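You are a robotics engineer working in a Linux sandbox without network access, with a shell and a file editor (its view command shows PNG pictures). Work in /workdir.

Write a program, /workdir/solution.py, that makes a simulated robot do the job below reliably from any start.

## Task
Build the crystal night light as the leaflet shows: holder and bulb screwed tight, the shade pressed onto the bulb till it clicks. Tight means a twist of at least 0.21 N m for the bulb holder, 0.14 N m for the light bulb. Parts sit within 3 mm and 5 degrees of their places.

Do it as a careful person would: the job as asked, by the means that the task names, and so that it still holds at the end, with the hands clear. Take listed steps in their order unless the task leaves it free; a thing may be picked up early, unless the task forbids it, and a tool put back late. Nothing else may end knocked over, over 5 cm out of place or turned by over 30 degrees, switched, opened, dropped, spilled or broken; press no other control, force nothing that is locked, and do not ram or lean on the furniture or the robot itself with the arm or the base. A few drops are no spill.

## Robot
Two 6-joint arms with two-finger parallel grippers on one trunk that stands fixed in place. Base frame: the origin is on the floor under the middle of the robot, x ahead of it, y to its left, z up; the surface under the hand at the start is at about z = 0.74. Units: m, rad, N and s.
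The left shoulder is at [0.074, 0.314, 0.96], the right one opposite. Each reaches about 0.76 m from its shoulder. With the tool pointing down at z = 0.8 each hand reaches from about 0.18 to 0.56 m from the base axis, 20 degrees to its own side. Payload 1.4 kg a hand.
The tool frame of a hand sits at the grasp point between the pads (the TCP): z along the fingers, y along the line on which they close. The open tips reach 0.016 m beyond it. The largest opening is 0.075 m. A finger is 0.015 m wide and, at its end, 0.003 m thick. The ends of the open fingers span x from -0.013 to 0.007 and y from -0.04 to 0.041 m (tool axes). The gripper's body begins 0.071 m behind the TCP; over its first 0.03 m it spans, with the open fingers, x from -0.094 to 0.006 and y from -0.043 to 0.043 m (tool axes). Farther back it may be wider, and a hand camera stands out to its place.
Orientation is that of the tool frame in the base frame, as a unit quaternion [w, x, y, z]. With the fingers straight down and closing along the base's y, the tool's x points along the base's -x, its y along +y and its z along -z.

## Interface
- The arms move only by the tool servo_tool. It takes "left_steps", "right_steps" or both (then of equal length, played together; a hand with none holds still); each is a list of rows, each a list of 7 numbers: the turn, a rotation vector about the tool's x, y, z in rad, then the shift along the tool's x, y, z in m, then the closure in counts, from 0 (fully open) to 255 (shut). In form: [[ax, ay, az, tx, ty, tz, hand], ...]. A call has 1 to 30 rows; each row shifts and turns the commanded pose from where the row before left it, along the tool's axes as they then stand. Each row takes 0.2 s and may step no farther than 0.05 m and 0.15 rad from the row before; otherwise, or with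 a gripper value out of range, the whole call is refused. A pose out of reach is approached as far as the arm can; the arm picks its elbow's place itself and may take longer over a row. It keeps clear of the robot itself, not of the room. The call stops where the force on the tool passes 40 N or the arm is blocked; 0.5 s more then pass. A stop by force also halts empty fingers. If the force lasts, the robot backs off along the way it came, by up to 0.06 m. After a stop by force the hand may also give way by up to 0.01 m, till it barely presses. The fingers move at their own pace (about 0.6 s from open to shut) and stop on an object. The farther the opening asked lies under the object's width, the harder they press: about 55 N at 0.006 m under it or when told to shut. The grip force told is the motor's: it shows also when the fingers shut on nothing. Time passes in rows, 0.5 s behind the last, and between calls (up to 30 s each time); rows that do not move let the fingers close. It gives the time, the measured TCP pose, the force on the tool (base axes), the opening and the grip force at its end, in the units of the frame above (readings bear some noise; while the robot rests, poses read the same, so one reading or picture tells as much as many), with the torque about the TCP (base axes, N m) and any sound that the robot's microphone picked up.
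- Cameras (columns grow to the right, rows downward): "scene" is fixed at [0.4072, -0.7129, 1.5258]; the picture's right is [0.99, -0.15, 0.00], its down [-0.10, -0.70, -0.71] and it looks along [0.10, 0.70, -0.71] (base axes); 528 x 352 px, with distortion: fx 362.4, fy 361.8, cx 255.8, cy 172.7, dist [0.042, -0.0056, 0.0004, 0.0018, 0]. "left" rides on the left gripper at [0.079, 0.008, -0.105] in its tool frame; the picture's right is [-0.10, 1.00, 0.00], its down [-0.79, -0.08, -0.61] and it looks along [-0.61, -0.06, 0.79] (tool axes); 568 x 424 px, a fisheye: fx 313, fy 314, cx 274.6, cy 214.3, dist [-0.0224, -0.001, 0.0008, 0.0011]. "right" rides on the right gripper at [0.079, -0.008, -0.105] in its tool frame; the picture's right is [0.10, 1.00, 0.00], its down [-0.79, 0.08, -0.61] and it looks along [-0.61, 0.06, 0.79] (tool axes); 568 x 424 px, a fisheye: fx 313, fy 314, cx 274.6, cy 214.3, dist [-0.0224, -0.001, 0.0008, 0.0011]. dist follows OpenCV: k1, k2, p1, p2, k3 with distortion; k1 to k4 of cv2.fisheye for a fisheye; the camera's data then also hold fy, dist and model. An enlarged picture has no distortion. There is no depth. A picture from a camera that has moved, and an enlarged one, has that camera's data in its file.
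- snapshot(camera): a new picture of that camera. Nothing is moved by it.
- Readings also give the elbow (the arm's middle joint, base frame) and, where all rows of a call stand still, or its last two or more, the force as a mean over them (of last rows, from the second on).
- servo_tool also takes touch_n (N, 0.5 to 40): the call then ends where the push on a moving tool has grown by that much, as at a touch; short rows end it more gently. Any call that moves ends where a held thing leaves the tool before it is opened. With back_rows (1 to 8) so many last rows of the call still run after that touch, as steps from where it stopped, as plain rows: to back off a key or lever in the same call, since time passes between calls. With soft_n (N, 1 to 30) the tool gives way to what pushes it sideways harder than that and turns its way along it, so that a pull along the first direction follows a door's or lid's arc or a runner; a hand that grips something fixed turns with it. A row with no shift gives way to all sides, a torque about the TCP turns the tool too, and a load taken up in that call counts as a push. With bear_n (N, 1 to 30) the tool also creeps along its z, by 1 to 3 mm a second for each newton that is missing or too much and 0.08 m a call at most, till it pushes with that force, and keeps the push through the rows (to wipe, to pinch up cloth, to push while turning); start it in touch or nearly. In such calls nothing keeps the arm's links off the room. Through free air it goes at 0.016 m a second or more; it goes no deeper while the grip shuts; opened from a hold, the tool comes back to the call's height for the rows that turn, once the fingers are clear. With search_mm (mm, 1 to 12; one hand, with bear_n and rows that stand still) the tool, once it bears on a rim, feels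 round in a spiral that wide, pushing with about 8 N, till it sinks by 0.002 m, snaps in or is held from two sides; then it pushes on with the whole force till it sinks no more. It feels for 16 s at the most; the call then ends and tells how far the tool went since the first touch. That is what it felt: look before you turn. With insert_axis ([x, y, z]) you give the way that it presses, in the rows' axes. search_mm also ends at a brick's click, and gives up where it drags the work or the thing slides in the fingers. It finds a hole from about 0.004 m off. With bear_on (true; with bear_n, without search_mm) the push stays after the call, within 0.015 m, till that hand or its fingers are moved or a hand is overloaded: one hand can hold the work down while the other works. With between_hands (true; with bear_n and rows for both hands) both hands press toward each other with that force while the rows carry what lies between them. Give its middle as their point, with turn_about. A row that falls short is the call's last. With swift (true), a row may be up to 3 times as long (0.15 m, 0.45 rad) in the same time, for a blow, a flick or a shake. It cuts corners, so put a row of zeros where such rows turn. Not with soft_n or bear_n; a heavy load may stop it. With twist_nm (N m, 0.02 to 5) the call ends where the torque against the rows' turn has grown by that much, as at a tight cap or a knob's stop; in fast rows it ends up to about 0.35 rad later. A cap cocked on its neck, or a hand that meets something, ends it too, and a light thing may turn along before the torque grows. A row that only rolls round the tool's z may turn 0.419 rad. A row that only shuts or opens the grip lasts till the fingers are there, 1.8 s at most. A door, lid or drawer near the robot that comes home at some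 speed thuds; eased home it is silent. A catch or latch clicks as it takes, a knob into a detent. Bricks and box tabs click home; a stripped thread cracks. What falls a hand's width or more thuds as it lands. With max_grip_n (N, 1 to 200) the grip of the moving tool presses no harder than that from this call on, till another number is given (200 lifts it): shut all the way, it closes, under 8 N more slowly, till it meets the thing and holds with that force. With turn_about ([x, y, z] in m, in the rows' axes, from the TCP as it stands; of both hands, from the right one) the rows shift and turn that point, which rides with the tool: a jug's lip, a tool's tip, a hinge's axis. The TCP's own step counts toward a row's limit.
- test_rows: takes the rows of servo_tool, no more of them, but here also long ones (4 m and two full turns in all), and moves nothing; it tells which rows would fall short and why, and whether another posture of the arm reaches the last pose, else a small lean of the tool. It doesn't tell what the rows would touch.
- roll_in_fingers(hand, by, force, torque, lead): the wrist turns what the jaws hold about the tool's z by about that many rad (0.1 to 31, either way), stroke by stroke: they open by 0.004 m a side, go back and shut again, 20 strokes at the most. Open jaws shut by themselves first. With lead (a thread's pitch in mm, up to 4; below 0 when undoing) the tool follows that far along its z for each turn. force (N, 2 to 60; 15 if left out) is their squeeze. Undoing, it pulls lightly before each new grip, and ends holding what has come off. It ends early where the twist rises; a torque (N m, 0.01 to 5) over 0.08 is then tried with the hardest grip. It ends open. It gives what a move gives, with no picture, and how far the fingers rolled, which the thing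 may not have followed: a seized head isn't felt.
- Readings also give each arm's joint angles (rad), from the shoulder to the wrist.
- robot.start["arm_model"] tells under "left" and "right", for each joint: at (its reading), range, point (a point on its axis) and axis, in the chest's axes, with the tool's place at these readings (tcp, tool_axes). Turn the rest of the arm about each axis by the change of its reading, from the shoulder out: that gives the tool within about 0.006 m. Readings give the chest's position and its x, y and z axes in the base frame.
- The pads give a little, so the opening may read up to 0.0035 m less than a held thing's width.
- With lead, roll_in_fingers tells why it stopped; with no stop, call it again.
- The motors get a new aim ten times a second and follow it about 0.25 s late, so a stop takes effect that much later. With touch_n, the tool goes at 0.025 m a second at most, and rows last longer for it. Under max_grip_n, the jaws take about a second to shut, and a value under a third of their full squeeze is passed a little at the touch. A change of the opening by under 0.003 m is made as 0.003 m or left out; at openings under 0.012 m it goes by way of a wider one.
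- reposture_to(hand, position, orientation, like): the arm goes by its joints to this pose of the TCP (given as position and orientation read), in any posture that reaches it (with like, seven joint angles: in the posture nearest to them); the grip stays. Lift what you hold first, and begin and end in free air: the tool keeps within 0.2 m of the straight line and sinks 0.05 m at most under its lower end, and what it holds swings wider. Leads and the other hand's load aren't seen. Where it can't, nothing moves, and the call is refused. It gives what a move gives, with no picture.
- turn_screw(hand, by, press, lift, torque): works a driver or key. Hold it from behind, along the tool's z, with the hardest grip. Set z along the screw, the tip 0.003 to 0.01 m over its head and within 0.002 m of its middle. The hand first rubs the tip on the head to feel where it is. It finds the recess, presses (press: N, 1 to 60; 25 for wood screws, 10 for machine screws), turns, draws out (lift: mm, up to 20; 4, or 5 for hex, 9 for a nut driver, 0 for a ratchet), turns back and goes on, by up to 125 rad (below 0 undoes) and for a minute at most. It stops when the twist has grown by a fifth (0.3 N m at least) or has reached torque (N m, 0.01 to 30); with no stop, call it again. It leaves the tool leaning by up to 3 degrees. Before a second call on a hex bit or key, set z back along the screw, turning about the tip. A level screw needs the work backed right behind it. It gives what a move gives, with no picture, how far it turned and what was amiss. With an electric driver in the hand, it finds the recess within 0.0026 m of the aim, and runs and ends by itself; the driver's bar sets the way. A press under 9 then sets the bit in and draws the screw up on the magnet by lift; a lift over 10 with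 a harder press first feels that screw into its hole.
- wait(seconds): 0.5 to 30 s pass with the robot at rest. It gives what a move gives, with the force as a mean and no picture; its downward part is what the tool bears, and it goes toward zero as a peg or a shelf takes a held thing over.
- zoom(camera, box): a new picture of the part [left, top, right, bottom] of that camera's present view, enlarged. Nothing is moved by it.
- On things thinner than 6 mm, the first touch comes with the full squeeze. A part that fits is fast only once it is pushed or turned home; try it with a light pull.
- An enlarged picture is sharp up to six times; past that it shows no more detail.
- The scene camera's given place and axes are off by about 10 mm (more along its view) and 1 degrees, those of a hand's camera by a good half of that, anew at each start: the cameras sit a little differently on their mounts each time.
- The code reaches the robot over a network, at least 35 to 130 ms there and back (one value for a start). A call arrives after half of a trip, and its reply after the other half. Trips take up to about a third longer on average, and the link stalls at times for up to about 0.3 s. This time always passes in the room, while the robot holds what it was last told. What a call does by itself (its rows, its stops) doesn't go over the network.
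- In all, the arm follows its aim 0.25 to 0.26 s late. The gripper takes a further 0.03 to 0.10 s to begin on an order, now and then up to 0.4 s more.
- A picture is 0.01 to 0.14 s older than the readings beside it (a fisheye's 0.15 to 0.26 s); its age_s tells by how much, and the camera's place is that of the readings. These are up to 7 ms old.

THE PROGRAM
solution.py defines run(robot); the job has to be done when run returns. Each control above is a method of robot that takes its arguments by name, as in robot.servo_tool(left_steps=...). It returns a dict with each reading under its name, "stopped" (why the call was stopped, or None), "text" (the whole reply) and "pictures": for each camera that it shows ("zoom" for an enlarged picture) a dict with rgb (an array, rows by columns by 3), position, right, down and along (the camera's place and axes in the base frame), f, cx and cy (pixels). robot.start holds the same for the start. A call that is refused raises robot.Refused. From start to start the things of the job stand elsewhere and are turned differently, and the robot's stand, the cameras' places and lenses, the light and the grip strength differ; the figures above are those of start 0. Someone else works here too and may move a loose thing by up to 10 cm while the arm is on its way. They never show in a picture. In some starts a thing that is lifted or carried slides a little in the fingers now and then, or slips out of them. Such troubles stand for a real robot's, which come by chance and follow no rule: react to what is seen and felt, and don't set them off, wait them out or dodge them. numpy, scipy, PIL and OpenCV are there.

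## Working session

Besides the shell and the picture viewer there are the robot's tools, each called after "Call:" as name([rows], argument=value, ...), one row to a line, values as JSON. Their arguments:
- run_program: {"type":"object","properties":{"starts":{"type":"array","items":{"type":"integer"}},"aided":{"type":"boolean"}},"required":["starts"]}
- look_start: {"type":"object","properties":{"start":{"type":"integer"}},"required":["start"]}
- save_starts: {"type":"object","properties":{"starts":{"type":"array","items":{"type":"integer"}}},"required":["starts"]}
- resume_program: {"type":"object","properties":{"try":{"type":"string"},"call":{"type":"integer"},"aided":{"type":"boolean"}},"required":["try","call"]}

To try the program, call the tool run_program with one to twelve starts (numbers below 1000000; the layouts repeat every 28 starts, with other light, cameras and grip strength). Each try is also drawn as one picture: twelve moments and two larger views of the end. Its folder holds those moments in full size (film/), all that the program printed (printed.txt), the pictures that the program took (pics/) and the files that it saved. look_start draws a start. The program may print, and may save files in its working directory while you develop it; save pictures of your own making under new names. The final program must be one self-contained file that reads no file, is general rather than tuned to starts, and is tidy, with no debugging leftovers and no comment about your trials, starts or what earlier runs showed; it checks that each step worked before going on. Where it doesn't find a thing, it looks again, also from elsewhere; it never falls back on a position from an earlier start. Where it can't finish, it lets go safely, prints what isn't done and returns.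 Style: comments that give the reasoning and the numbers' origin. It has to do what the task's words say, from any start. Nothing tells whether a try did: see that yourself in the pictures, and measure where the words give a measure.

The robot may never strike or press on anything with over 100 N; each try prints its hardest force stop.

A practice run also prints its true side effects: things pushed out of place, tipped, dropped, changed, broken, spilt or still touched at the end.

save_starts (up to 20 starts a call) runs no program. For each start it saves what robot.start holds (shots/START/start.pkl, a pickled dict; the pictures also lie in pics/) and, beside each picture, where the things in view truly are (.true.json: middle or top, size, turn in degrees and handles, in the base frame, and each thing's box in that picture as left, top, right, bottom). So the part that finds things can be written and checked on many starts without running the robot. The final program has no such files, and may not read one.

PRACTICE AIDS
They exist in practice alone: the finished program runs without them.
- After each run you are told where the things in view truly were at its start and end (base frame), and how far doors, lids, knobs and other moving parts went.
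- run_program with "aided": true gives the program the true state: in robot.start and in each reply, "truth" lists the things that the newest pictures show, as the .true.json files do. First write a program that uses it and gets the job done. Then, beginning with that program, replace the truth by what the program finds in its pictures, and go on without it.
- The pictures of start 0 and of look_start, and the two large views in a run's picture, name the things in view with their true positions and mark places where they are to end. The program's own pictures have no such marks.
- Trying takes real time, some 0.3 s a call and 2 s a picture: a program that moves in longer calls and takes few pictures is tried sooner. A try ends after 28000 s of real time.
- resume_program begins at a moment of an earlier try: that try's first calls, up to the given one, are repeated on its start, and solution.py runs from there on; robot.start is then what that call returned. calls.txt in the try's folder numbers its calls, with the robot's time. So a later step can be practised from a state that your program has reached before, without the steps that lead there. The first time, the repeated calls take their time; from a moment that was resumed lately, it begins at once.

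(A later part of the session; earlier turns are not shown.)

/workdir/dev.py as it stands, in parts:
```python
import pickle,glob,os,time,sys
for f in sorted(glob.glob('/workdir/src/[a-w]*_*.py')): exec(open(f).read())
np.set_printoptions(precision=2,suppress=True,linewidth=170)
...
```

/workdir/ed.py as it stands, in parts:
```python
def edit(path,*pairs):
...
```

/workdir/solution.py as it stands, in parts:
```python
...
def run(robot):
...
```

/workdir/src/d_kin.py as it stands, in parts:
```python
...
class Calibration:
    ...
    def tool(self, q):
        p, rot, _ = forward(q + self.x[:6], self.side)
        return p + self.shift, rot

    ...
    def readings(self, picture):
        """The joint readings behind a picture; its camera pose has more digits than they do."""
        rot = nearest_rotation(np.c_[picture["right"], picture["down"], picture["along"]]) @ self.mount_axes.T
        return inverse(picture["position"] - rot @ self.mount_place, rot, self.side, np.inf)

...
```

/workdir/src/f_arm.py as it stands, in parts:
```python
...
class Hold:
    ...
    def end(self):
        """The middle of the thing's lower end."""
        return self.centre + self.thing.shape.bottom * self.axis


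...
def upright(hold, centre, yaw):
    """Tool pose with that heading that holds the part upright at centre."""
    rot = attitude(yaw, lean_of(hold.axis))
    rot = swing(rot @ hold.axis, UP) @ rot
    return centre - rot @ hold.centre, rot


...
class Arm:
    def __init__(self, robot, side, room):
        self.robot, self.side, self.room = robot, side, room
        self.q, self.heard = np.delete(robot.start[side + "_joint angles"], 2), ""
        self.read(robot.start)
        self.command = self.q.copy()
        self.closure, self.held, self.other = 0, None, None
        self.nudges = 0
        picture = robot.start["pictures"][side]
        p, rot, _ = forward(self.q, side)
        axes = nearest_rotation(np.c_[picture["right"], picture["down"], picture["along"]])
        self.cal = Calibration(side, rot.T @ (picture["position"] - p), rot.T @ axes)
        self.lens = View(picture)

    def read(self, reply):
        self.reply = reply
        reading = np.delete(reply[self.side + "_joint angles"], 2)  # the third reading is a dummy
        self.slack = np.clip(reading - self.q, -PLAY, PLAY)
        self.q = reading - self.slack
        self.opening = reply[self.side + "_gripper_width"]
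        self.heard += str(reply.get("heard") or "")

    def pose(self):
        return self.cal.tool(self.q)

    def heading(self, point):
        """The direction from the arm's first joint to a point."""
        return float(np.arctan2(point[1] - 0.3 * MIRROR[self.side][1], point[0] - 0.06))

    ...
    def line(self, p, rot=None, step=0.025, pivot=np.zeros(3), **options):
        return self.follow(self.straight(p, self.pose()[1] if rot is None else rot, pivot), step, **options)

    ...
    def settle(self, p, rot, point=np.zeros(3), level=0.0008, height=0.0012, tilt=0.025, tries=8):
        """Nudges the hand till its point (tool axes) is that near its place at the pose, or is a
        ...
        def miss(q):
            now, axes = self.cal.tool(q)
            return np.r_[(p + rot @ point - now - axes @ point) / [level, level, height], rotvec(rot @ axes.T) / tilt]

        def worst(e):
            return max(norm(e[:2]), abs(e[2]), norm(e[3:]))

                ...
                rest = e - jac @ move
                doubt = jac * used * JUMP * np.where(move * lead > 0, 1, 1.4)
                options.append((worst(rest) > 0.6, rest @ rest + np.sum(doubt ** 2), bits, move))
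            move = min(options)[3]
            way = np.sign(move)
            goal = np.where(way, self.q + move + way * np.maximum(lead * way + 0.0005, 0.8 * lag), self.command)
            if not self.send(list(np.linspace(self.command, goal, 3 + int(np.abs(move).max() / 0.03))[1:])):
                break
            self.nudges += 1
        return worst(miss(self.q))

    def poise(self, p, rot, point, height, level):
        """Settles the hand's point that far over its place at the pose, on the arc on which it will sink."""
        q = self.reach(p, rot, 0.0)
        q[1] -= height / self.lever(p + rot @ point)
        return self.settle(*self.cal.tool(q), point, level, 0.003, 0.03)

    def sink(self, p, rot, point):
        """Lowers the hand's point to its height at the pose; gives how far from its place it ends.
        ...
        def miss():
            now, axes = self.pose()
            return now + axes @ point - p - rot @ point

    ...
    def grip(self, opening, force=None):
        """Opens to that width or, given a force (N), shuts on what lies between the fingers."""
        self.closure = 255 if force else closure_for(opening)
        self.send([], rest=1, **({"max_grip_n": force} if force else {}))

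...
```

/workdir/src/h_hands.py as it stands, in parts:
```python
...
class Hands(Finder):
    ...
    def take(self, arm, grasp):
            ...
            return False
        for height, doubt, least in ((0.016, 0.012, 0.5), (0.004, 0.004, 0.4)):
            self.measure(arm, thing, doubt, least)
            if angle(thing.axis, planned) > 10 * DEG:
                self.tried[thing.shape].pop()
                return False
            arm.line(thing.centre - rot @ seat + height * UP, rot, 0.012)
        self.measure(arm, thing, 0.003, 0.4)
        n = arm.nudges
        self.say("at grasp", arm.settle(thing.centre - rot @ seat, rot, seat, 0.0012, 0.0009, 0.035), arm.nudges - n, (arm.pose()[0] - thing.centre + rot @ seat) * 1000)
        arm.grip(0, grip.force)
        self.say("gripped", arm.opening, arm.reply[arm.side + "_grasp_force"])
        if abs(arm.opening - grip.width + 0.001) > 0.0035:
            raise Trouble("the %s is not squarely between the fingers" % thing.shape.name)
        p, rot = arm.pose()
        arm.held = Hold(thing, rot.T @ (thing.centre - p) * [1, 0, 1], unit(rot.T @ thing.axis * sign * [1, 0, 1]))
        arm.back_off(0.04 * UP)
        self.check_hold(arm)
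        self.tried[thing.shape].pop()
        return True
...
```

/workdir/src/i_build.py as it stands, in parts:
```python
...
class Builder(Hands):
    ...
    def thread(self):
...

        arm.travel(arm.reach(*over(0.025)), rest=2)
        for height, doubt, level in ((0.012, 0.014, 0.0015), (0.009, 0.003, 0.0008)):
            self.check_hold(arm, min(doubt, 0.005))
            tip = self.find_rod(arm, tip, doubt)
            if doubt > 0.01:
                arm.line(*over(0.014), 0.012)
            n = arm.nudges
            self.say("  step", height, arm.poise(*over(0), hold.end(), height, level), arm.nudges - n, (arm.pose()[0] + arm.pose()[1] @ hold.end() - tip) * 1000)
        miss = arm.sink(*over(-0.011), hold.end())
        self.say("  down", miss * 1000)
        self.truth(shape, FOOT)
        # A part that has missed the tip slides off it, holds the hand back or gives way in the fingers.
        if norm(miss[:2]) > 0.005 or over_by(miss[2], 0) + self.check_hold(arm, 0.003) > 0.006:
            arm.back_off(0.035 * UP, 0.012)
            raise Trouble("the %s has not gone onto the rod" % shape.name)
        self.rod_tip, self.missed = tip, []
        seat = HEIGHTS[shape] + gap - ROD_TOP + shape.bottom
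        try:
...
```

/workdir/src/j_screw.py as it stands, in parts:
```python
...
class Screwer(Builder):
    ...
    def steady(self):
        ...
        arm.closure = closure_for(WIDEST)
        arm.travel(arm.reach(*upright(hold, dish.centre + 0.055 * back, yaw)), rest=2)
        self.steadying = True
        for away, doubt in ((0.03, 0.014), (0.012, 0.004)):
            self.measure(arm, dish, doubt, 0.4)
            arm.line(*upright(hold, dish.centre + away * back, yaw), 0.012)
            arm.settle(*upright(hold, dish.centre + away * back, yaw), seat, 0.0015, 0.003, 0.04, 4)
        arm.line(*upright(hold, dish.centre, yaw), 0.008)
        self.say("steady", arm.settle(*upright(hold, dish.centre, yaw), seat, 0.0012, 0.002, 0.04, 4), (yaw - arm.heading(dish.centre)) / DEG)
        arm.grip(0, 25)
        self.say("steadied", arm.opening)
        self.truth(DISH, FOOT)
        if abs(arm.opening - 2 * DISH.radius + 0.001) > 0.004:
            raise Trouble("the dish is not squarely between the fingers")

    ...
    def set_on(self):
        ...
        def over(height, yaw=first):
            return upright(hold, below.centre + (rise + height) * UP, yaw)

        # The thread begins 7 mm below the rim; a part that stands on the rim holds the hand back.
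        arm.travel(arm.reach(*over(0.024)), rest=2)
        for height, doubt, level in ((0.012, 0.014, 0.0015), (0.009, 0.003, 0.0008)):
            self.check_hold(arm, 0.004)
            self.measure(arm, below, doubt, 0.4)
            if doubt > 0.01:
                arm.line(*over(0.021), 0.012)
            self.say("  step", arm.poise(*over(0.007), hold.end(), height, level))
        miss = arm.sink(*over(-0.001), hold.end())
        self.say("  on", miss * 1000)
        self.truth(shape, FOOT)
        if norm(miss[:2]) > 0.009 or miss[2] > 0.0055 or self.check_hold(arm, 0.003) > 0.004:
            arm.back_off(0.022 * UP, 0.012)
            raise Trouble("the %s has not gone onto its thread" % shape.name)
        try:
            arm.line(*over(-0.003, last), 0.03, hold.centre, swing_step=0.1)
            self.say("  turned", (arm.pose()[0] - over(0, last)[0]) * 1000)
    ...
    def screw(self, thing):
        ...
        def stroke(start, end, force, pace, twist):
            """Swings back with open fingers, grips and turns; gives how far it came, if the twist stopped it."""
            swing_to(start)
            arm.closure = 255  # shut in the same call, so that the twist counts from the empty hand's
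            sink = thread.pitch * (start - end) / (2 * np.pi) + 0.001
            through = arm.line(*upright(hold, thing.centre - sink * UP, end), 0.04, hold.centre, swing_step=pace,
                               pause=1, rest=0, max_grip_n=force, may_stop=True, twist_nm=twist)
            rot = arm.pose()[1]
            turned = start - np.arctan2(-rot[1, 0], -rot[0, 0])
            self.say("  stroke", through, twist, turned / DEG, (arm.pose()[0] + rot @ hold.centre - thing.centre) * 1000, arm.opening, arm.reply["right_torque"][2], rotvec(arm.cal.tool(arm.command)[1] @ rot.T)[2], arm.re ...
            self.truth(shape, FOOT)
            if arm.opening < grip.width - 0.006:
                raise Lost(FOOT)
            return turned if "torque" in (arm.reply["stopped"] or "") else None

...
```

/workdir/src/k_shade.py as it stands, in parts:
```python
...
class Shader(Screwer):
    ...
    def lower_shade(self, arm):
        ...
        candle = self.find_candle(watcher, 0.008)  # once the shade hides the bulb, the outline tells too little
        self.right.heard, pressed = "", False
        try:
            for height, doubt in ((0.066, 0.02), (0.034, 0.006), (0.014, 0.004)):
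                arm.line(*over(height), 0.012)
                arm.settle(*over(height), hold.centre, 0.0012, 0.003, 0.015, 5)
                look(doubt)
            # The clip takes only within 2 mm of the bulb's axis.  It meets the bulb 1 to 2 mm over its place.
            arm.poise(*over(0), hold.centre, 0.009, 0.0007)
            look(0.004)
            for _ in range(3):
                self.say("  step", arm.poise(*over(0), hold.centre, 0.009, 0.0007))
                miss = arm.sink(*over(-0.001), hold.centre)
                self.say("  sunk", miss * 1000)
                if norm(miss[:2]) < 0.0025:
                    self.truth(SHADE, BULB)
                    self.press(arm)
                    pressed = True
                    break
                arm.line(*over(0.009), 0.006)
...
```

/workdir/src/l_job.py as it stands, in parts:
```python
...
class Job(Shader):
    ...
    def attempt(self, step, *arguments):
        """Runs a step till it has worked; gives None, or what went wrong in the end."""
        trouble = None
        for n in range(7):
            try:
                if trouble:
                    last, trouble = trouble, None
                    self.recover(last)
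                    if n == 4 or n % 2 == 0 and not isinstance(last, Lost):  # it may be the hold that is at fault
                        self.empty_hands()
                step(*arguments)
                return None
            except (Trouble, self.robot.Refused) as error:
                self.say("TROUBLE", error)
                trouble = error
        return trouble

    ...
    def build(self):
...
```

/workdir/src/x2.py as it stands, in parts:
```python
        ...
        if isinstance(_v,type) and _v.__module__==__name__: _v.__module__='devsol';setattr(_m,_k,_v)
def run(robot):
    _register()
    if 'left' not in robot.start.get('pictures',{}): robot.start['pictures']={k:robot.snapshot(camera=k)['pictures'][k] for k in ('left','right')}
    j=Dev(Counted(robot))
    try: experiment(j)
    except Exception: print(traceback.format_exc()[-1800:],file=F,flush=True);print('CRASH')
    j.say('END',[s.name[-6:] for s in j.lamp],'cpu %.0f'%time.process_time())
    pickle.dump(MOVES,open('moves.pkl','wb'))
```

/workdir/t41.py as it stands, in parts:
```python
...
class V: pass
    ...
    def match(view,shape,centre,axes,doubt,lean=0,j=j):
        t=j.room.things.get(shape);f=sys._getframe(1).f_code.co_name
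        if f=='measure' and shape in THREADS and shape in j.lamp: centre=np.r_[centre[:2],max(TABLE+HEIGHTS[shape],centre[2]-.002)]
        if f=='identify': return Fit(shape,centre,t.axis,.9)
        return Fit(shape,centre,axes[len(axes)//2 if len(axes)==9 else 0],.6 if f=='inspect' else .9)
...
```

```bash
cd /workdir && cat src/a_geo.py src/b_shapes.py src/e_room.py
```

```text
import re
from itertools import chain, islice, product

import cv2
import numpy as np
from scipy.optimize import least_squares
from scipy.spatial.transform import Rotation

# ----------------------------------------------------------------------------------------------
# Geometry
# ----------------------------------------------------------------------------------------------
UP = np.array([0.0, 0.0, 1.0])
DEG = np.pi / 180


def norm(v):
    return float(np.sqrt(np.dot(v, v)))


def unit(v):
    v = np.asarray(v, float)
    return v / (np.linalg.norm(v, axis=-1, keepdims=True) + 1e-12)


def cross(a, b):
    return np.array([a[1] * b[2] - a[2] * b[1], a[2] * b[0] - a[0] * b[2], a[0] * b[1] - a[1] * b[0]])


def turn(v):
    """Rotation matrix of a rotation vector."""
    t = norm(v)
    if t < 1e-12:
        return np.eye(3)
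    x, y, z = np.asarray(v) / t
    k = np.array([[0, -z, y], [z, 0, -x], [-y, x, 0]])
    return np.eye(3) + np.sin(t) * k + (1 - np.cos(t)) * k @ k


def rotvec(m):
    return Rotation.from_matrix(m).as_rotvec()


def angle(a, b):
    return float(np.arctan2(norm(cross(a, b)), np.dot(a, b)))


def swing(a, b):
    """The smallest rotation that takes direction a to direction b."""
    return turn(unit(cross(a, b)) * angle(a, b))


def across(a):
    """Two unit vectors at right angles to a and to each other."""
    e = unit(cross(a, [1.0, 0, 0] if abs(a[0]) < 0.8 else [0, 1.0, 0]))
    return e, cross(a, e)


def leaning(tilt, azimuth):
    return np.array([np.sin(tilt) * np.cos(azimuth), np.sin(tilt) * np.sin(azimuth), np.cos(tilt)])


def tilted(tilts, step):
    """Axes at those tilts (degrees) in six directions or more, about step degrees apart."""
    return [leaning(t * DEG, a) for t in tilts
            for a in np.linspace(0, 2 * np.pi, max(6, int(360 * np.sin(t * DEG) / step)) if t % 180 else 1, endpoint=False)]


def flat(v):
    return np.asarray(v) * [1.0, 1.0, 0.0]


def over_by(value, limit):
    """By how much a value exceeds a limit, or 0."""
    return np.maximum(value - limit, 0)


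def nearest_rotation(m):
    u, _, v = np.linalg.svd(m)
    return u @ v


# ----------------------------------------------------------------------------------------------
# Shapes.  Every part is turned on a lathe, so a profile describes it: points (r, z) in mm from
# the middle of its height, running up the outside; z points up in the finished lamp.  A third
# number marks a corner that shows as a line even where it is not part of the silhouette (or,
# if negative, one that is not there at all).
# ----------------------------------------------------------------------------------------------
class Shape:
    def __init__(self, name, profile, size=None):
        self.name = name
        self.r, self.z = np.array([p[:2] for p in profile], float).T * 1e-3
        self.sharp = np.array([p[2] if len(p) > 2 else 0 for p in profile], float)
        self.radius, self.top, self.bottom = self.r.max(), self.z.max(), self.z.min()
        self.reach = np.hypot(self.r, self.z).max()
        self.size = size or self.reach  # radius of what a close look has to take in

    def contains(self, r, z):
        """Whether points, given by radius and height, lie inside the profile (crossing count)."""
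        r0, z0, r1, z1 = self.r, self.z, np.roll(self.r, -1), np.roll(self.z, -1)
        inside = np.zeros(r.shape, bool)
        for k in np.flatnonzero(z0 != z1):
            at = r0[k] + (z - z0[k]) * (r1[k] - r0[k]) / (z1[k] - z0[k])
            inside ^= ((z0[k] > z) != (z1[k] > z)) & (r < at)
        return inside

    def depth(self, axis):
        """How far the part reaches below its middle when its axis points that way."""
        return float(np.max(self.r * np.hypot(axis[0], axis[1]) - self.z * axis[2]))

    def hides(self, points, eye, centre, axis):
        """Whether the part lies on the way from each point to the eye."""
        way = unit(eye - points)
        rel = points - centre
        mid = -np.sum(rel * way, 1)
        t = np.maximum(mid[:, None] + self.reach * np.linspace(-1, 1, 25), 0.002)
        x = rel[:, None] + way[:, None] * t[..., None]
        z = x @ axis
        r = np.sqrt(np.maximum(np.sum(x * x, 2) - z * z, 0))
        return (self.contains(r + 3e-4, z + 3e-4) & self.contains(r + 3e-4, z - 3e-4)).any(1)

    def outline(self, centre, axis, eye, step):
        """Points, tangents and weights of the lines that the part shows to an eye."""
        v = eye - centre
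        h = v @ axis
        rho = norm(v - h * axis) + 1e-9
        e1 = (v - h * axis) / rho if rho > 1e-6 else across(axis)[0]
        e2 = cross(axis, e1)
        r, z = self.r, self.z
        nr, nz = np.roll(z, -1) - z, r - np.roll(r, -1)
        limit = nr * r - nz * (h - z)  # a face is seen where nr * rho * cos(phi) exceeds this

        # Circles: at sharp corners, and wherever a seen face borders on one that is turned away.
        count = np.where(r > 0, np.maximum(6, 2 * np.pi * r / step), 0).astype(int)
        k = np.repeat(np.arange(len(r)), count)
        phi = (np.arange(len(k)) - (np.cumsum(count) - count)[k] + 0.5) / count[k] * 2 * np.pi
        after = nr[k] * rho * np.cos(phi) > limit[k]
        before = nr[k - 1] * rho * np.cos(phi) > limit[k - 1]
        convex = (nr[k - 1] * nz[k] - nz[k - 1] * nr[k]) > 0
        weight = np.where(after & before, self.sharp[k], (after != before) & convex & (self.sharp[k] >= 0))
        k, phi, weight = k[weight > 0], phi[weight > 0], weight[weight > 0]
        rr, zz, dr, dz, dphi = [r[k]], [z[k]], [0 * phi], [0 * phi], [1 + 0 * phi]
        phis, weights = [phi], [weight]

        # Straight silhouettes of the cones and cylinders.
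        for k in np.flatnonzero((nr > 0) & (np.abs(limit) < nr * rho)):
            n = int(np.hypot(nr[k], nz[k]) / step + 0.7)
            s = np.tile((np.arange(n) + 0.5) / max(n, 1), 2)
            phis.append(np.repeat([1.0, -1.0], n) * np.arccos(limit[k] / (nr[k] * rho)))
            for values, new in ((rr, r[k] - s * nz[k]), (zz, z[k] + s * nr[k]), (dr, 0 * s - nz[k]),
                                (dz, 0 * s + nr[k]), (dphi, 0 * s), (weights, 0 * s + 1)):
                values.append(new)
        rr, zz, dr, dz, dphi, phi = (np.concatenate(a)[:, None] for a in (rr, zz, dr, dz, dphi, phis))
        out = np.cos(phi) * e1 + np.sin(phi) * e2
        points = centre + rr * out + zz * axis
        tangents = unit(dr * out + dz * axis + dphi * (np.cos(phi) * e2 - np.sin(phi) * e1))
        seen = ~self.hides(points, eye, centre, axis)
        return points[seen], tangents[seen], np.concatenate(weights)[seen]


class Fingertip:
    """The outline of a finger's end as the hand's camera sees it, from the pad's near corner (mm)."""
    name, radius, reach = "fingertip", 0.02, 0.03
    CORNER = np.array([0.0056, 0, 0.016])
    LINE = np.array([(-19, 0, 0.35), (-7.3, 0, 13.5), (-4.7, 0, 16.1), (5.6, 0, 16), (6.2, 1, 15.6), (6.2, 1.9, 16.15),
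                     (6.2, 2.76, 15.44), (6.2, 7.45, -11.1), (6.2, 9.8, -16.9)]) * 1e-3 - CORNER

    def __init__(self, rot, sign):
        self.line = self.LINE * [1, sign, 1] @ rot.T

    def outline(self, centre, axis, eye, step):
        counts = [int(norm(b - a) / step * 2) + 1 for a, b in zip(self.line, self.line[1:])]
        points = [np.linspace(a, b, 2 * n + 1)[1::2] for a, b, n in zip(self.line, self.line[1:], counts)]
        return centre + np.concatenate(points), np.repeat(unit(np.diff(self.line, axis=0)), counts, 0), np.ones(sum(counts))


def arc(radius, z, first, last, n):
    return [(radius * np.cos(a), z + radius * np.sin(a)) for a in np.linspace(first, last, n)]


def bored(outside):
    """Adds the 11 mm through hole, with its 1 mm chamfer at each end, to a profile."""
    lo, hi = outside[0][1], outside[-1][1]
    return [(5.5, lo + 1, 0.7), (6.5, lo, 0.5)] + outside + [(6.5, hi, 0.5), (5.5, hi - 1, 0.7)]


def ball(radius, half):
    a = np.arcsin(half / radius)
    return bored(arc(radius, 0, -a, a, 17))


COLLAR = Shape("bronze collar", bored([(17, -6, 1), (17, 2, 0.7), (12, 6)]))
LARGE_BALL = Shape("large crystal ball", ball(23, 21))
BEAD = Shape("brass bead", bored([(9, -6), (12, -4, 0.7), (12, 4, 0.7), (9, 6)]))
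SMALL_BALL = Shape("small crystal ball", ball(18.5, 16.5))
DISH = Shape("drip dish", bored([(11, -11), (34, -5.1), (34, -4.1, 1), (10.9, -8.4, 0.3), (10.9, 11, 1)]))
SLEEVE = Shape("candle sleeve", bored([(11, -18.8, 1), (11, 18.8, 1)]))
HOLDER = Shape("bulb holder", [(0, -9), (5.35, -9), (5.35, -17.9, 0.5), (6.35, -18.9, 0.5), (11, -18.9, 0.5),
                               (15, -14.9, 0.5), (15, 3.7, 0.7), (15, 18.9, 1), (8.2, 18.9, 0.3), (7.2, 17.9, 0.5),
                               (7.2, 9), (0, 9)])
BULB = Shape("light bulb", [(0, -35.1), (4.4, -35.1), (6.5, -30.8), (6.5, -19.7, 0.3), (7.9, -18.2), (10.9, -8.2)]
             + arc(20.9, 14.2, -46.5 * DEG, 90 * DEG, 17))
SHADE = Shape("small lampshade", [(0, -47), (61.5, -47), (60, -43, 1), (42.2, 25.7, 1), (40.2, 30, 1), (0, 30)])
# The foot's heights count from the table.
FOOT = Shape("night light foot", [(0, 0), (52, 0), (52, 9, 0.7), (46.3, 10.4, 0.5), (44.1, 16.5, 0.7), (15, 24),
                                  (5, 24), (5, 194), (4, 196), (0, 196)], 0.055)
# The rod's upper end, from its tip: 12 mm of thread, then the plain shaft.
ROD, ROD_END = (Shape("rod", [(0, -length), (5, -length, -1), (5, -11.9, 1), (4.9, -11.4), (4.9, -2.5), (3.95, 0, 1),
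                              (0, 0)], 0.02) for length in (36, 20))
SHAFT = Shape("rod", [(0, -15), (5, -15, -1), (5, 15, -1), (0, 15)])
# Sleeve, holder and bulb as one, from the holder's middle: so tall a shape tells its distance well.
CANDLE = Shape("candle", [(0, -57), (11, -57, 1), (11, -18.9, 0.5), (15, -14.9, 0.5), (15, 3.7, 0.7), (15, 18.9, 1),
                          (7.9, 18.9), (10.9, 29.8)] + arc(20.9, 52.2, -46.5 * DEG, 90 * DEG, 17))
STACK = [COLLAR, LARGE_BALL, BEAD, SMALL_BALL, DISH, SLEEVE]  # in the leaflet's order
BALLS = (LARGE_BALL, SMALL_BALL)
# Heights over the table in the finished lamp (m): the rod's tip, and the middle of each part.
ROD_TOP = 0.196
HEIGHTS = {FOOT: 0.0, COLLAR: 0.030, LARGE_BALL: 0.057, BEAD: 0.084, SMALL_BALL: 0.1065, DISH: 0.134,
           SLEEVE: 0.1638, HOLDER: 0.202, BULB: 0.240, SHADE: 0.266}


# ----------------------------------------------------------------------------------------------
# The room: what stands where, and how near the hand comes to it
# ----------------------------------------------------------------------------------------------
TABLE = 0.74
BOARD = 0.008  # thickness of the two parts boards

# Each shape as rounded drums (radius, bottom, top, rounding; mm), for keeping clear of it.
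SOLIDS = {
    COLLAR: [(17, -6, 6, 1)], LARGE_BALL: [(23, -23, 23, 23)], BEAD: [(12, -6, 6, 1)],
    SMALL_BALL: [(18.5, -18.5, 18.5, 18.5)], DISH: [(34, -11, -5, 1), (11, -11, 11, 0)],
    SLEEVE: [(11, -19, 19, 0)], HOLDER: [(15, -19, 19, 0)], BULB: [(21, -7, 35, 21), (8, -35, 0, 2)],
    FOOT: [(52, 0, 18, 2), (25, 0, 27, 5), (5, 0, 196, 0)],
    SHADE: [(62, -47, -10, 0), (52, -10, 30, 0), (7.3, 0, 47, 1)],
}


class Thing:
    """A part in its place; score tells how well it was recognised there, and is 0 once it is lost."""

    def __init__(self, shape, centre, axis, score=1.0):
        self.shape, self.centre, self.axis = shape, np.array(centre, float), np.array(axis, float)
        self.score, self.mark = score, None

    def distance(self, points):
        rel = points - self.centre
        z = rel @ self.axis
        r = np.sqrt(np.maximum(np.sum(rel * rel, -1) - z * z, 0))
        best = np.inf
        for radius, lo, hi, soft in np.array(SOLIDS[self.shape]) * 1e-3:
            a, b = r - radius + soft, np.abs(z - (lo + hi) / 2) - (hi - lo) / 2 + soft
            best = np.minimum(best, np.hypot(np.maximum(a, 0), np.maximum(b, 0)) + np.minimum(np.maximum(a, b), 0) - soft)
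        return best

    def hull(self):
        """Points on its surface, but for those on anything as thin as the rod."""
        out = leaning(np.full(16, np.pi / 2), np.arange(16) * np.pi / 8)[:2].T @ np.array(across(self.axis))
        r, z = (a[self.shape.r > 0.006, None, None] for a in (self.shape.r, self.shape.z))
        return (self.centre + r * out + z * self.axis).reshape(-1, 3)


class Box:
    def __init__(self, centre, half, axes=np.eye(3)):
        self.centre, self.half, self.axes = np.array(centre, float), np.array(half, float), axes

    def distance(self, points):
        d = np.abs((points - self.centre) @ self.axes) - self.half
        return np.linalg.norm(np.maximum(d, 0), axis=-1) + np.minimum(d.max(-1), 0)

    def outside(self, points):
        """Distance from its outline, seen from above; negative over it."""
        d = (np.abs((points - self.centre) @ self.axes) - self.half)[..., :2]
        return np.linalg.norm(np.maximum(d, 0), axis=-1) + np.minimum(d.max(-1), 0)


class Room:
    def __init__(self):
        self.things, self.boards, self.studs, self.front = {}, [], [], 0.0
        # The robot's own beam, trunk and shoulders, as far out as test_rows keeps the hand from them.
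        self.walls = [Box([0, 0, 0.822], [0.171, 0.435, 0.027]), Box([0, 0, 0.7], [0.045, 0.18, 0.37]),
                      Box([0.02, 0.3, 0.93], [0.085, 0.08, 0.045]), Box([0.02, -0.3, 0.93], [0.085, 0.08, 0.045])]

    def add_board(self, board, studs):
        self.boards.append(board)
        self.studs += [Box(board.centre + board.axes @ [x, y, (BOARD + height) / 2], [width / 2, width / 2, height / 2], board.axes)
                       for x, y, width, height in np.array(studs) * 1e-3]

    def level(self, point):
        """Height of the surface under a point."""
        return TABLE + BOARD * any(b.outside(point) < 0 for b in self.boards)

    def rest_height(self, thing):
        """The height that a resting thing's middle must have, and how sure that is."""
        shape = thing.shape
        if shape is FOOT:
            return TABLE, 0.0005
        out = min([b.outside(thing.centre) for b in self.boards], default=1)
        if shape.radius < abs(out) and out < 0.1:
            return self.level(thing.centre) + shape.depth(thing.axis) - 0.0005, 0.0012
        return TABLE + BOARD / 2 + shape.depth(thing.axis), 0.005

    def floor_distance_at(self, thing, points):
        """Distance to the table and the boards for a hand that is guided by its view of a resting thing.

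        The calibration leaves heights off by up to 8 mm, so the floor is taken to be where the thing
        touches it, and nowhere lower.
        """
        hull = thing.hull()
        levels = TABLE + BOARD * np.any([b.outside(hull) < -0.002 for b in self.boards], 0)
        hover = np.clip(np.min(hull[:, 2] - levels), -0.01, 0.01)
        return np.minimum(self.floor_distance(points - hover * UP), points[..., 2] - hull[:, 2].min())

    def floor_distance(self, points):
        return np.min([points[..., 2] - TABLE] + [b.distance(points) for b in self.boards], 0)

    def distance(self, points, skip=()):
        """Distance to all that stands on the table and the boards."""
        others = [t for s, t in self.things.items() if s not in skip] + self.studs + self.walls
        return np.min([np.ones(points.shape[:-1])] + [t.distance(points) for t in others], 0)


# The hand as spheres (x, y, z, radius; mm, tool axes).  A finger's y counts from its pad.
FINGER = np.array([(4.5, 1.5, 14.5, 1.5), (-4.5, 1.5, 14.5, 1.5), (4.5, 2, 6, 2.5), (-11, 2, 6, 2.5), (4, 3, -5, 3.5),
                   (-8, 3, -5, 3.5), (-20, 3, -5, 3.5), (2, 5, -20, 6), (-15, 5, -20, 6), (-32, 5, -20, 6),
                   (0, 10, -38, 10), (-28, 10, -38, 10), (-55, 10, -38, 10), (-3, 11, -56, 13),
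                   (-42, 11, -56, 13), (-78, 11, -58, 13)]) * 1e-3
BODY = np.array([(x, y, -81, 16) for x in (-79, -56, -33, -9) for y in (-30, -10, 10, 30)]
                + [(-44, 0, -118, 40), (-44, 0, -160, 40), (20, 0, -118, 10), (45, 0, -118, 10),
                   (68, 0, -115, 12), (84, 0, -111, 19)]) * 1e-3
TIPS = np.tile(np.arange(len(FINGER)) < 7, 2)  # the spheres that come near the surface in a grasp


def hand_spheres(opening):
    fingers = np.r_[FINGER, FINGER]
    fingers[:, 1] = (fingers[:, 1] + opening / 2) * np.repeat([1, -1], len(FINGER))
    return np.r_[fingers, BODY]
```

```bash
cd /workdir && cat > /tmp/e.py <<'EOF'
from ed import edit
edit('src/f_arm.py','        self.nudges = 0\n','','            self.nudges += 1\n','',
'        return worst(miss(self.q))\n','','        return self.settle(*self.cal.tool(q), point, level, 0.003, 0.03)','        self.settle(*self.cal.tool(q), point, level, 0.003, 0.03)')
edit('src/h_hands.py',('        n = arm.nudges\n','        arm.grip(0, grip.force)'),
'''        arm.settle(thing.centre - rot @ seat, rot, seat, 0.0012, 0.0009, 0.035)
        self.say("at grasp", (arm.pose()[0] + arm.pose()[1] @ seat - thing.centre) * 1000)
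''')
edit('src/i_build.py',('            n = arm.nudges\n','        miss = arm.sink('),
'''            arm.poise(*over(0), hold.end(), height, level)
            self.say("  step", height, (arm.pose()[0] + arm.pose()[1] @ hold.end() - tip) * 1000)
''')
edit('src/j_screw.py',('        self.say("steady", arm.settle','        arm.grip(0, 25)'),
'''        arm.settle(*upright(hold, dish.centre, yaw), seat, 0.0012, 0.002, 0.04, 4)
        self.say("steady", (arm.pose()[0] - upright(hold, dish.centre, yaw)[0]) * 1000, (yaw - arm.heading(dish.centre)) / DEG)
''',
'            self.say("  step", arm.poise(*over(0.007), hold.end(), height, level))\n','            arm.poise(*over(0.007), hold.end(), height, level)\n',
'''            through = arm.line(*upright(hold, thing.centre - sink * UP, end), 0.04, hold.centre, swing_step=pace,
                               pause=1, rest=0, max_grip_n=force, may_stop=True, twist_nm=twist)''',
'''            arm.line(*upright(hold, thing.centre - sink * UP, end), 0.04, hold.centre, swing_step=pace,
                     pause=1, rest=0, max_grip_n=force, may_stop=True, twist_nm=twist)''',
'self.say("  stroke", through, twist','self.say("  stroke", twist')
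edit('src/k_shade.py','self.say("  step", arm.poise(*over(0), hold.centre, 0.009, 0.0007))','arm.poise(*over(0), hold.centre, 0.009, 0.0007)')
edit('src/l_job.py','''            except (Trouble, self.robot.Refused) as error:
                self.say("TROUBLE", error)
''','''            except Exception as error:  # a refused call or a fit that breaks down is a failed attempt, too
                self.say("TROUBLE", error, *([] if isinstance(error, Trouble) else ["UNEXPECTED", traceback.format_exc()[-1500:]]))
''')
EOF
PYTHONPATH=. python3 /tmp/e.py; cat src/c_view.py
```

```text
# ----------------------------------------------------------------------------------------------
# Pictures and fitting
# ----------------------------------------------------------------------------------------------
class View:
    """A picture with its lens and its camera's pose (eye; axes as columns right, down, along)."""

    def __init__(self, picture, eye=None, axes=None):
        self.rgb = np.asarray(picture["rgb"])[..., :3].astype(np.float32)
        self.size = np.array(self.rgb.shape[1::-1])
        self.f = np.array([picture["f"], picture.get("fy", picture["f"])], float)
        self.c = np.array([picture["cx"], picture["cy"]], float)
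        self.k = np.array(picture["dist"], float) if picture.get("model") == "fisheye" else None
        self.eye = np.array(picture["position"], float) if eye is None else eye
        self.axes = nearest_rotation(np.c_[picture["right"], picture["down"], picture["along"]]) if axes is None else axes
        self.free = cv2.erode((self.rgb.max(2) > 0).astype(np.uint8), np.ones((3, 3))) > 0
        self.free = cv2.morphologyEx(self.free.astype(np.uint8), cv2.MORPH_CLOSE, np.ones((15, 15))) > 0
        self.q = self.tool = self.opening = None
        self.screens = []  # other things, which may stand in the way
        self.cache = {}

    def bend(self, t):
        return 1 + t ** 2 * (self.k[0] + t ** 2 * (self.k[1] + t ** 2 * (self.k[2] + t ** 2 * self.k[3])))

    def project(self, points):
        x = (np.asarray(points) - self.eye) @ self.axes
        if self.k is None:
            return x[..., :2] / np.maximum(x[..., 2:], 1e-3) * self.f + self.c
        r = np.hypot(x[..., :1], x[..., 1:2]) + 1e-12
        t = np.minimum(np.arctan2(r, x[..., 2:]), 1.5)
        return x[..., :2] / r * t * self.bend(t) * self.f + self.c

    def rays(self, pixels):
        x = (np.asarray(pixels, float) - self.c) / self.f
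        if self.k is None:
            return unit(np.concatenate([x, np.ones_like(x[..., :1])], -1)) @ self.axes.T
        r = np.hypot(x[..., :1], x[..., 1:]) + 1e-12
        t = r
        for _ in range(4):
            t = r / self.bend(t)
        return np.concatenate([x / r * np.sin(t), np.cos(t)], -1) @ self.axes.T

    def scale(self, point):
        """Pixels to the metre at that point."""
        d = point - self.eye
        return self.f[0] / (norm(d) if self.k is not None else max(d @ self.axes[:, 2], 0.02))

    def usable(self, pixels):
        u = np.round(pixels).astype(int)
        inside = np.all((u > 2) & (u < self.size - 3), -1)
        u = np.clip(u, 0, self.size - 1)
        return inside & self.free[u[..., 1], u[..., 0]]

    def covered(self, points):
        """Whether the camera's own hand is in the way of those points."""
        if self.tool is None:
            return np.zeros(points.shape[:-1], bool)
        x, eye = (points - self.tool[0]) @ self.tool[1], (self.eye - self.tool[0]) @ self.tool[1]
        way = x - eye
        # The fingers' sides toward the camera: 3 mm thick at the end, 8 mm at 15 mm behind the TCP.
        t = (0.007 - eye[0]) / np.minimum(way[..., 0], -1e-9)
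        at = eye + t[..., None] * way
        out = np.abs(at[..., 1]) - self.opening / 2
        hidden = (t < 1) & (at[..., 2] < 0.017) & (out < np.interp(at[..., 2], [-0.05, -0.015, 0.016], [0.025, 0.0095, 0.0045]))
        hidden &= (out > -0.0005) | (at[..., 2] < -0.058)
        # Their pads, whose far edges slope back at 45 degrees.
        t = (np.sign(way[..., 1]) * (self.opening / 2 + 0.001) - eye[1]) / (way[..., 1] + 1e-12)
        at = eye + t[..., None] * way
        hidden |= (t > 0) & (t < 1) & (at[..., 2] < 0.017) & (at[..., 0] < 0.008) & (at[..., 0] > at[..., 2] - 0.026)
        for other in self.screens:
            hidden |= other.shape.hides(points.reshape(-1, 3), self.eye, other.centre, other.axis).reshape(hidden.shape)
        return hidden

    def channels(self, blur):
        """Brightness and two colour differences."""
        if blur not in self.cache:
            r, g, b = cv2.split(cv2.GaussianBlur(self.rgb, (0, 0), blur))
            self.cache[blur] = cv2.merge([(r + g + b) / 3, 1.2 * (r - b), 1.2 * (g - (r + b) / 2)])
        return self.cache[blur]

    def directions(self, shrink, spread):
        """Edge directions as doubled-angle vectors, near unit length on any clear edge."""
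        if (shrink, spread) not in self.cache:
            img = self.channels(0.7 * shrink)[::shrink, ::shrink]
            gx, gy = (cv2.Sobel(img, -1, *d) / (8 * img[..., :1] + 200) for d in ((1, 0), (0, 1)))
            field = np.dstack([(gx * gx - gy * gy).sum(2), 2 * (gx * gy).sum(2)])
            field /= (gx * gx + gy * gy).sum(2, keepdims=True) + 0.02 ** 2
            field *= self.free[::shrink, ::shrink, None]
            self.cache[shrink, spread] = cv2.GaussianBlur(field, (0, 0), spread)
        return self.cache[shrink, spread]

    def agreement(self, points, ways, shrink, spread):
        """How well the edges at rows of points run along those ways, as a mean for each row."""
        u = self.project(points)
        x, y = np.moveaxis(unit(self.project(points + 1e-4 * ways) - u), 2, 0)
        field = cv2.remap(self.directions(shrink, spread), (u / shrink).astype(np.float32), None, cv2.INTER_LINEAR)
        return np.mean(field[..., 0] * (y * y - x * x) - field[..., 1] * 2 * x * y, 1)

    def lines(self, shape, centre, axis, spacing):
        """A part's outline in this picture: points, tangents, weights, pixels and normals."""
        points, tangents, weights = shape.outline(centre, axis, self.eye, spacing)
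        u = self.project(points)
        t = unit(self.project(points + 1e-4 * tangents) - u)
        return points, tangents, weights, u, np.c_[-t[:, 1], t[:, 0]]

    def edges(self, u, normals, reach, blur):
        """Edge strength along each normal, at whole pixels from -reach to reach."""
        s = np.arange(-reach - 1, reach + 2)[None, :, None]
        along = np.c_[normals[:, 1], -normals[:, 0]][:, None] * 1.5 * blur
        grid = (u[:, None] + s * normals[:, None]).astype(np.float32)
        img = self.channels(blur)
        v = sum(cv2.remap(img, (grid + k * along).astype(np.float32), None, cv2.INTER_LINEAR,
                          borderMode=cv2.BORDER_REPLICATE) for k in (-1, 0, 1)) / 3
        contrast = np.linalg.norm(v[:, 2:] - v[:, :-2], axis=2) / (v[..., 0].mean(1, keepdims=True) + 25)
        return contrast * blur * self.usable(grid[:, 1:-1])


class Fit:
    """A part's pose as one picture shows it: the share of its outline that is shown there, and the
    share of that which lies on edges (score).  Since a third does so by chance, what speaks for
    the pose is the length of outline matched beyond that (support)."""

    def __init__(self, shape, centre, axis, score=0.0, info=None, shown=1.0, length=0.0):
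        self.shape, self.centre, self.axis = shape, np.array(centre, float), np.array(axis, float)
        self.score, self.info, self.shown, self.support = score, info, shown, (score - 1 / 3) * length


def search(view, shape, poses, radius, keep=3):
    """Slides the outline of each trial pose over the picture, up to radius (m) across the view."""
    scale = view.scale(poses[0][0])
    shrink = int(np.clip(scale * shape.radius / 22, 1, 6))
    pad = int(radius * scale / shrink) + 2
    field = view.directions(shrink, 0.9)
    found = []
    for centre, axis in poses:
        _, _, w, u, n = view.lines(shape, centre, axis, max(shape.reach / 14, 2 * shrink / scale))
        if len(u) < 8:
            continue
        cell = np.round(u / shrink).astype(int)
        lo, hi = cell.min(0), cell.max(0) + 1
        stamp = np.zeros((*(hi - lo)[::-1], 2), np.float32)
        np.add.at(stamp, (cell[:, 1] - lo[1], cell[:, 0] - lo[0]),
                  w[:, None] * np.c_[n[:, 0] ** 2 - n[:, 1] ** 2, 2 * n[:, 0] * n[:, 1]])
        if (hi - lo).max() > 900:
            continue
        window = cv2.warpAffine(field, np.float32([[1, 0, pad - lo[0]], [0, 1, pad - lo[1]]]),
                                tuple(int(x) for x in hi - lo + 2 * pad), flags=cv2.INTER_NEAREST)
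        _, best, _, at = cv2.minMaxLoc(cv2.matchTemplate(window, stamp, cv2.TM_CCORR))
        mid = view.project(centre)
        move = swing(view.rays(mid), view.rays(mid + (np.array(at) - pad) * shrink))
        found.append(Fit(shape, view.eye + move @ (centre - view.eye), move @ axis, best / w.sum()))
    return sorted(found, key=lambda f: -f.score)[:keep]


def refine(view, start, place=0.01, lean=0.2, first=0.0012):
    """Pulls the outline onto the edges.  place (m) and lean (rad) tie it to its starting pose."""
    shape, centre, axis = start.shape, start.centre.copy(), start.axis.copy()
    scale = view.scale(centre)
    fine = max(0.8, scale * 1.2e-4)
    blur = 0.7 if fine < 1 else 1.0
    spacing = max(shape.reach / 40, 2.5 / scale)
    for width in np.r_[np.geomspace(max(first * scale, 1.5 * fine), fine, 7), fine]:
        points, tangents, w, u, n = view.lines(shape, centre, axis, spacing)
        ok = view.usable(u) & ~view.covered(points)
        shown = w[ok].sum() / max(w.sum(), 1)
        if ok.sum() < 12:
            return Fit(shape, centre, axis, 0.0, None, shown)
        points, tangents, w, u, n = points[ok], tangents[ok], w[ok], u[ok], n[ok]
        reach = int(2.5 * width) + 2
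        g = view.edges(u, n, reach, blur)
        s = np.arange(1 - reach, reach)
        peak = (g[:, 1:-1] >= g[:, :-2]) & (g[:, 1:-1] > g[:, 2:])
        merit = peak * g[:, 1:-1] ** 2 / (g[:, 1:-1] ** 2 + 0.025 ** 2) * np.exp(-0.25 * (s / width) ** 2)
        k, i = np.argmax(merit * g[:, 1:-1] ** 0.3, 1), np.arange(len(u))
        a, b, c = g[i, k], g[i, k + 1], g[i, k + 2]
        off = s[k] + np.clip(0.5 * (a - c) / (a - 2 * b + c - 1e-9), -0.5, 0.5)
        sure = merit[i, k] * np.exp(0.25 * (s[k] ** 2 - off ** 2) / width ** 2)

        # An edge point and the eye span a plane with the tangent; the model point belongs in it.
        plane = unit(np.cross(view.rays(u + off[:, None] * n), tangents))
        e = np.array(across(axis))
        jac = np.c_[plane, np.cross(points - centre, plane) @ e.T]
        gap = np.sum(plane * (points - view.eye), 1)
        weight = w * sure * (scale / width) ** 2 * min(1, 40 / len(u))
        info = jac.T @ (jac * weight[:, None])
        tie = np.array([place ** -2] * 3 + [lean ** -2] * 2)
        drift = np.r_[centre - start.centre, e @ cross(start.axis, axis)]
        step = -np.linalg.solve(info + np.diag(tie), jac.T @ (weight * gap) + tie * drift)
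        centre, axis = centre + step[:3], turn(step[3:] @ e) @ axis
    lift = np.zeros((5, 6))
    lift[:3, :3], lift[3:, 3:] = np.eye(3), e
    return Fit(shape, centre, axis, float(w @ sure / w.sum()), lift.T @ info @ lift, shown, w.sum() * spacing)


def thread_scale(view, tip):
    """The rod's true distance over that of tip, going by the 1.5 mm pitch of its thread, and the
    share of the shading there that has such a period."""
    toward, phi = unit(flat(view.eye - tip)), np.linspace(-1, 1, 25)[:, None, None]
    z, ratios = np.linspace(-0.0118, -0.002, 85), np.linspace(0.8, 1.2, 161)
    points = tip + 0.0047 * (np.cos(phi) * toward + np.sin(phi) * cross(UP, toward)) + z[:, None] * UP
    light = cv2.remap(view.channels(1.0)[..., 0], view.project(points).astype(np.float32), None, cv2.INTER_LINEAR,
                      borderMode=cv2.BORDER_REPLICATE)
    slope, window = np.gradient(np.log(light + 10), axis=1), np.hanning(len(z))
    slope -= (slope @ window / window.sum())[:, None]
    power = np.abs(slope * window @ np.exp(2j * np.pi * np.outer(z, ratios) / 0.0015)) ** 2
    share = np.mean(2 * power / (slope ** 2 @ window * window.sum() + 1e-9)[:, None], 0)
    return ratios[share.argmax()], share.max()


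def bore_scores(view, fit, axes):
    """How well each of those axes suits a glass ball.  The glass bends all lines inside it, yet the
    bore's sides still run its way through the picture, 8 mm from the middle, and the ring at its
    nearer end shows true up to 54 degrees from the line of sight."""
    shape, toward = fit.shape, unit(view.eye - fit.centre)
    shrink = max(1, int(view.scale(fit.centre) * 0.00035))
    phi = np.arange(0, 180, 2) * DEG
    ways = (np.c_[np.cos(phi), np.sin(phi)] @ np.array(across(toward)))[:, None]
    normals = np.cross(toward, ways)
    along, aside = (a.reshape(-1, 1) for a in np.meshgrid(np.linspace(-0.6, 0.6, 9) * shape.radius, np.linspace(-0.009, 0.009, 19)))
    band = view.agreement(fit.centre + along * ways + aside * normals, ways, shrink, 1.0)
    scores = band.max() * np.exp(-(axes @ normals[band.argmax(), 0] / (7 * DEG)) ** 2)

    facing = np.abs(axes @ toward) > np.cos(54 * DEG)
    ends = (axes * np.sign(axes @ toward)[:, None])[facing, None]
    e, phi = unit(np.cross(ends, ways[0])), np.arange(32)[:, None] * np.pi / 16
    out = np.cos(phi) * e + np.sin(phi) * np.cross(ends, e)
    rings = np.full(len(axes), 0.22)  # where no ring can show, it counts like a chance likeness
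    rings[facing] = sum(view.agreement(fit.centre + ends * height + radius * out, np.cross(ends, out), shrink, 1.0) / 2
                        for radius, height in ((0.0055, shape.top - 0.001), (0.0065, shape.top)))
    return scores + rings
```

```bash
cd /workdir && sed -i '1s/.*/import pickle,glob,os,time,sys,traceback/' dev.py && cat > src/head.txt <<'EOF'
"""Builds the crystal night light.

Each arm first surveys its half of the table with its own camera, which also calibrates the arm.
Every part is known by its outline, and is looked at again on the way to each grip, in the fingers
and at the lamp, so that only short, relative moves rest on the soft joints' readings.  The left hand
stacks collar, large ball, bead, small ball, dish and sleeve on the rod, and steadies the lamp while
the right screws in holder and bulb.  Then one hand presses the shade on, watched by the other.
A step that fails is tried again, after a new search for whatever has moved or fallen.

Units are m, rad, N and s in the base frame.  The parts' sizes are measured on pictures of them.
"""
EOF
cat > fin.py <<'EOF'
"""Makes the tidy program from the sources: drops the logging lines and checks for leftovers."""
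import ast,glob,re,sys
src=open('/workdir/src/head.txt').read()+''.join(open(f).read() for f in sorted(glob.glob('/workdir/src/[a-w]*_*.py')))
src=re.sub(r'    def (say|show|truth)\(self.*\n        pass\n\n','',src)
src=''.join(l for l in src.splitlines(True) if not re.match(r'\s*self\.(say|show|truth|checkpoint)\(',l))
src=src.rstrip('\n')+'\n\n\ndef run(robot):\n    Job(robot).build()\n'
src=re.sub(r'\n{4,}','\n\n\n',src)
src=re.sub(r'([^\n])\n\n(# -{20})',r'\1\n\n\n\2',src)
tree=ast.parse(src)
names=[n.id for n in ast.walk(tree) if isinstance(n,ast.Name) and isinstance(n.ctx,ast.Load)]
attrs=[n.attr for n in ast.walk(tree) if isinstance(n,ast.Attribute) and isinstance(n.ctx,ast.Load)]
for f in ast.walk(tree):
    if isinstance(f,(ast.FunctionDef,ast.ClassDef)) and f.name not in names+attrs+['run','__init__']: print('unused',f.name)
    if isinstance(f,ast.FunctionDef):
        loads={n.id for n in ast.walk(f) if isinstance(n,ast.Name) and isinstance(n.ctx,ast.Load)}
        for n in {n.id for n in ast.walk(f) if isinstance(n,ast.Name) and isinstance(n.ctx,ast.Store)}|{a.arg for a in f.args.args}:
            if n not in loads and n not in ('_','self'): print('unused in',f.name,n)
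for n in ast.walk(tree):
    if isinstance(n,ast.Attribute) and isinstance(n.ctx,ast.Store) and n.attr not in attrs: print('unused attribute',n.attr)
for s in tree.body:
    if isinstance(s,ast.Assign):
        for n in ast.walk(s):
            if isinstance(n,ast.Name) and isinstance(n.ctx,ast.Store) and n.id not in names: print('unused global',n.id)
    if isinstance(s,(ast.Import,ast.ImportFrom)):
        for a in s.names:
            if (a.asname or a.name) not in names: print('unused import',a.name)
import builtins
stores={n.id for n in ast.walk(tree) if isinstance(n,ast.Name) and isinstance(n.ctx,ast.Store)}|{n.arg for n in ast.walk(tree) if isinstance(n,ast.arg)}|{n.name for n in ast.walk(tree) if isinstance(n,(ast.FunctionDef,ast.ClassDef,ast.ExceptHandler))}|{a.asname or a.name for n in tree.body if isinstance(n,(ast.Import,ast.ImportFrom)) for a in n.names}
print('undefined',{n for n in names if n not in stores and not hasattr(builtins,n)},'leftovers',re.findall(r'\b(?:say|truth|checkpoint|traceback)\b',src))
print(len(src.splitlines()),'lines; longest',max(map(len,src.splitlines())))
open(sys.argv[1] if sys.argv[1:] else '/workdir/final.py','w').write(src)
EOF
python3 fin.py; cat t41.py | head -60
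```

```text
unused in outline eye
unused in outline axis
unused in spheres soft
undefined set() leftovers []
2590 lines; longest 143
# dry run with ideal kinematics and stubbed vision: catches programming errors
import t40,dev,sys,traceback
from t40 import *
class Sim(FakeRobot):
    class Refused(Exception): pass
    def __init__(s,j,start): s.j=j;s.start=start;s.q={a.side:a.q.copy() for a in (j.left,j.right)};s.w={'left':.075,'right':.075};s.t=0;s.n=0;s.strokes=0;s.cl={'left':0,'right':0};s.c=dict(s.q)
    def servo_tool(s,left_steps=None,right_steps=None,**o):
        side='left' if left_steps else 'right';rows=left_steps or right_steps;p,R,_=forward(s.c[side],side);stopped=None;r={};s.n+=1
        assert 1<=len(rows)<=30
        for row in rows:
            if norm(np.array(row[:3]))>.15 or norm(np.array(row[3:6]))>.05: raise s.Refused('row too long %s'%row)
            if row[6]==255 and s.cl[side]!=255 or (row[6]==255 and 'max_grip_n' in o and s.w[side]==0):
                p0=forward(s.q[side],side)[0];d,sh=min(((t.distance(p0+R[:,2]*.006),i,k) for i,(k,t) in enumerate(s.j.room.things.items())))[::2]
                s.w[side]=0 if d>.004 else .067 if s.j.steadying and side=='left' else .009 if sh is FOOT else GRIPS[sh].width-.001
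            elif row[6]<255: s.w[side]=.075*(1-row[6]/255)
            s.cl[side]=row[6]
            if 'twist_nm' in o and o['twist_nm']>.25: stopped='torque';break
            p,R=p+R@row[3:6],R@turn(np.array(row[:3]));q=inverse(p,R,side,1.0)
            if joint_room(q)<0: r['out of reach']=1;print('OUT OF REACH',q);break
            s.c[side]=q;s.t+=.2;lag=friction_lag(q);s.q[side]=np.clip(s.q[side],q-lag,q+lag)
        if stopped or r: s.c=dict(s.q)
        s.t+=.6
        for k in s.q: r.update({k+'_joint angles':np.insert(s.q[k],2,0),k+'_gripper_width':s.w[k],k+'_grasp_force':0,k+'_contact_force':np.zeros(3),k+'_torque':np.zeros(3)})
        if sys._getframe(2).f_code.co_name=='press': r['heard']='snap'
        return dict(r,stopped=stopped,time=s.t)
    def test_rows(s,**o): return {'text':'every row is in reach'}
class V: pass
dev.thread_scale=lambda v,t:(1.,.5)
def zoom(a,c,r):
    u=a.aim(c);half=np.clip(r*a.lens.scale(c),48,200)
    if np.any(np.abs(u-a.lens.size/2)>a.lens.size/2+half/2): raise Trouble("out of the camera's view")
    v=V();v.tool=a.pose();v.eye=a.cal.camera(a.q)[0];return v
Arm.zoom=zoom
dev.bore_scores=lambda v,f,axes:np.abs(axes@f.axis)**20
for n in map(int,sys.argv[1:]):
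    j=make(n);j.robot=j.left.robot=j.right.robot=R=Sim(j,j.robot.start)
    for a in (j.left,j.right): a.command=a.q.copy()
    def match(view,shape,centre,axes,doubt,lean=0,j=j):
        t=j.room.things.get(shape);f=sys._getframe(1).f_code.co_name
        if f=='measure' and shape in THREADS and shape in j.lamp: centre=np.r_[centre[:2],max(TABLE+HEIGHTS[shape],centre[2]-.002)]
        if f=='identify': return Fit(shape,centre,t.axis,.9)
        return Fit(shape,centre,axes[len(axes)//2 if len(axes)==9 else 0],.6 if f=='inspect' else .9)
    j.match=match;j.scan=lambda *a:None;j.map_table=lambda:None;j.checkpoint=lambda n:None
    dev.refine=lambda v,f,*a:Fit(f.shape,f.centre,f.axis,.9)
    j.say=lambda *w: print('  ',int(R.t),*[x if not isinstance(x,float) else round(x,2) for x in w]) if str(w[0])[:3] in('TRO','SET','LOC','pre') else None
    t0=time.time();print('---',n)
    try: j.build()
    except Exception: print(traceback.format_exc()[-1500:])
    print('   end',len(j.lamp),'t',int(R.t),'calls',R.n,'cpu',int(time.time()-t0),flush=True)
```

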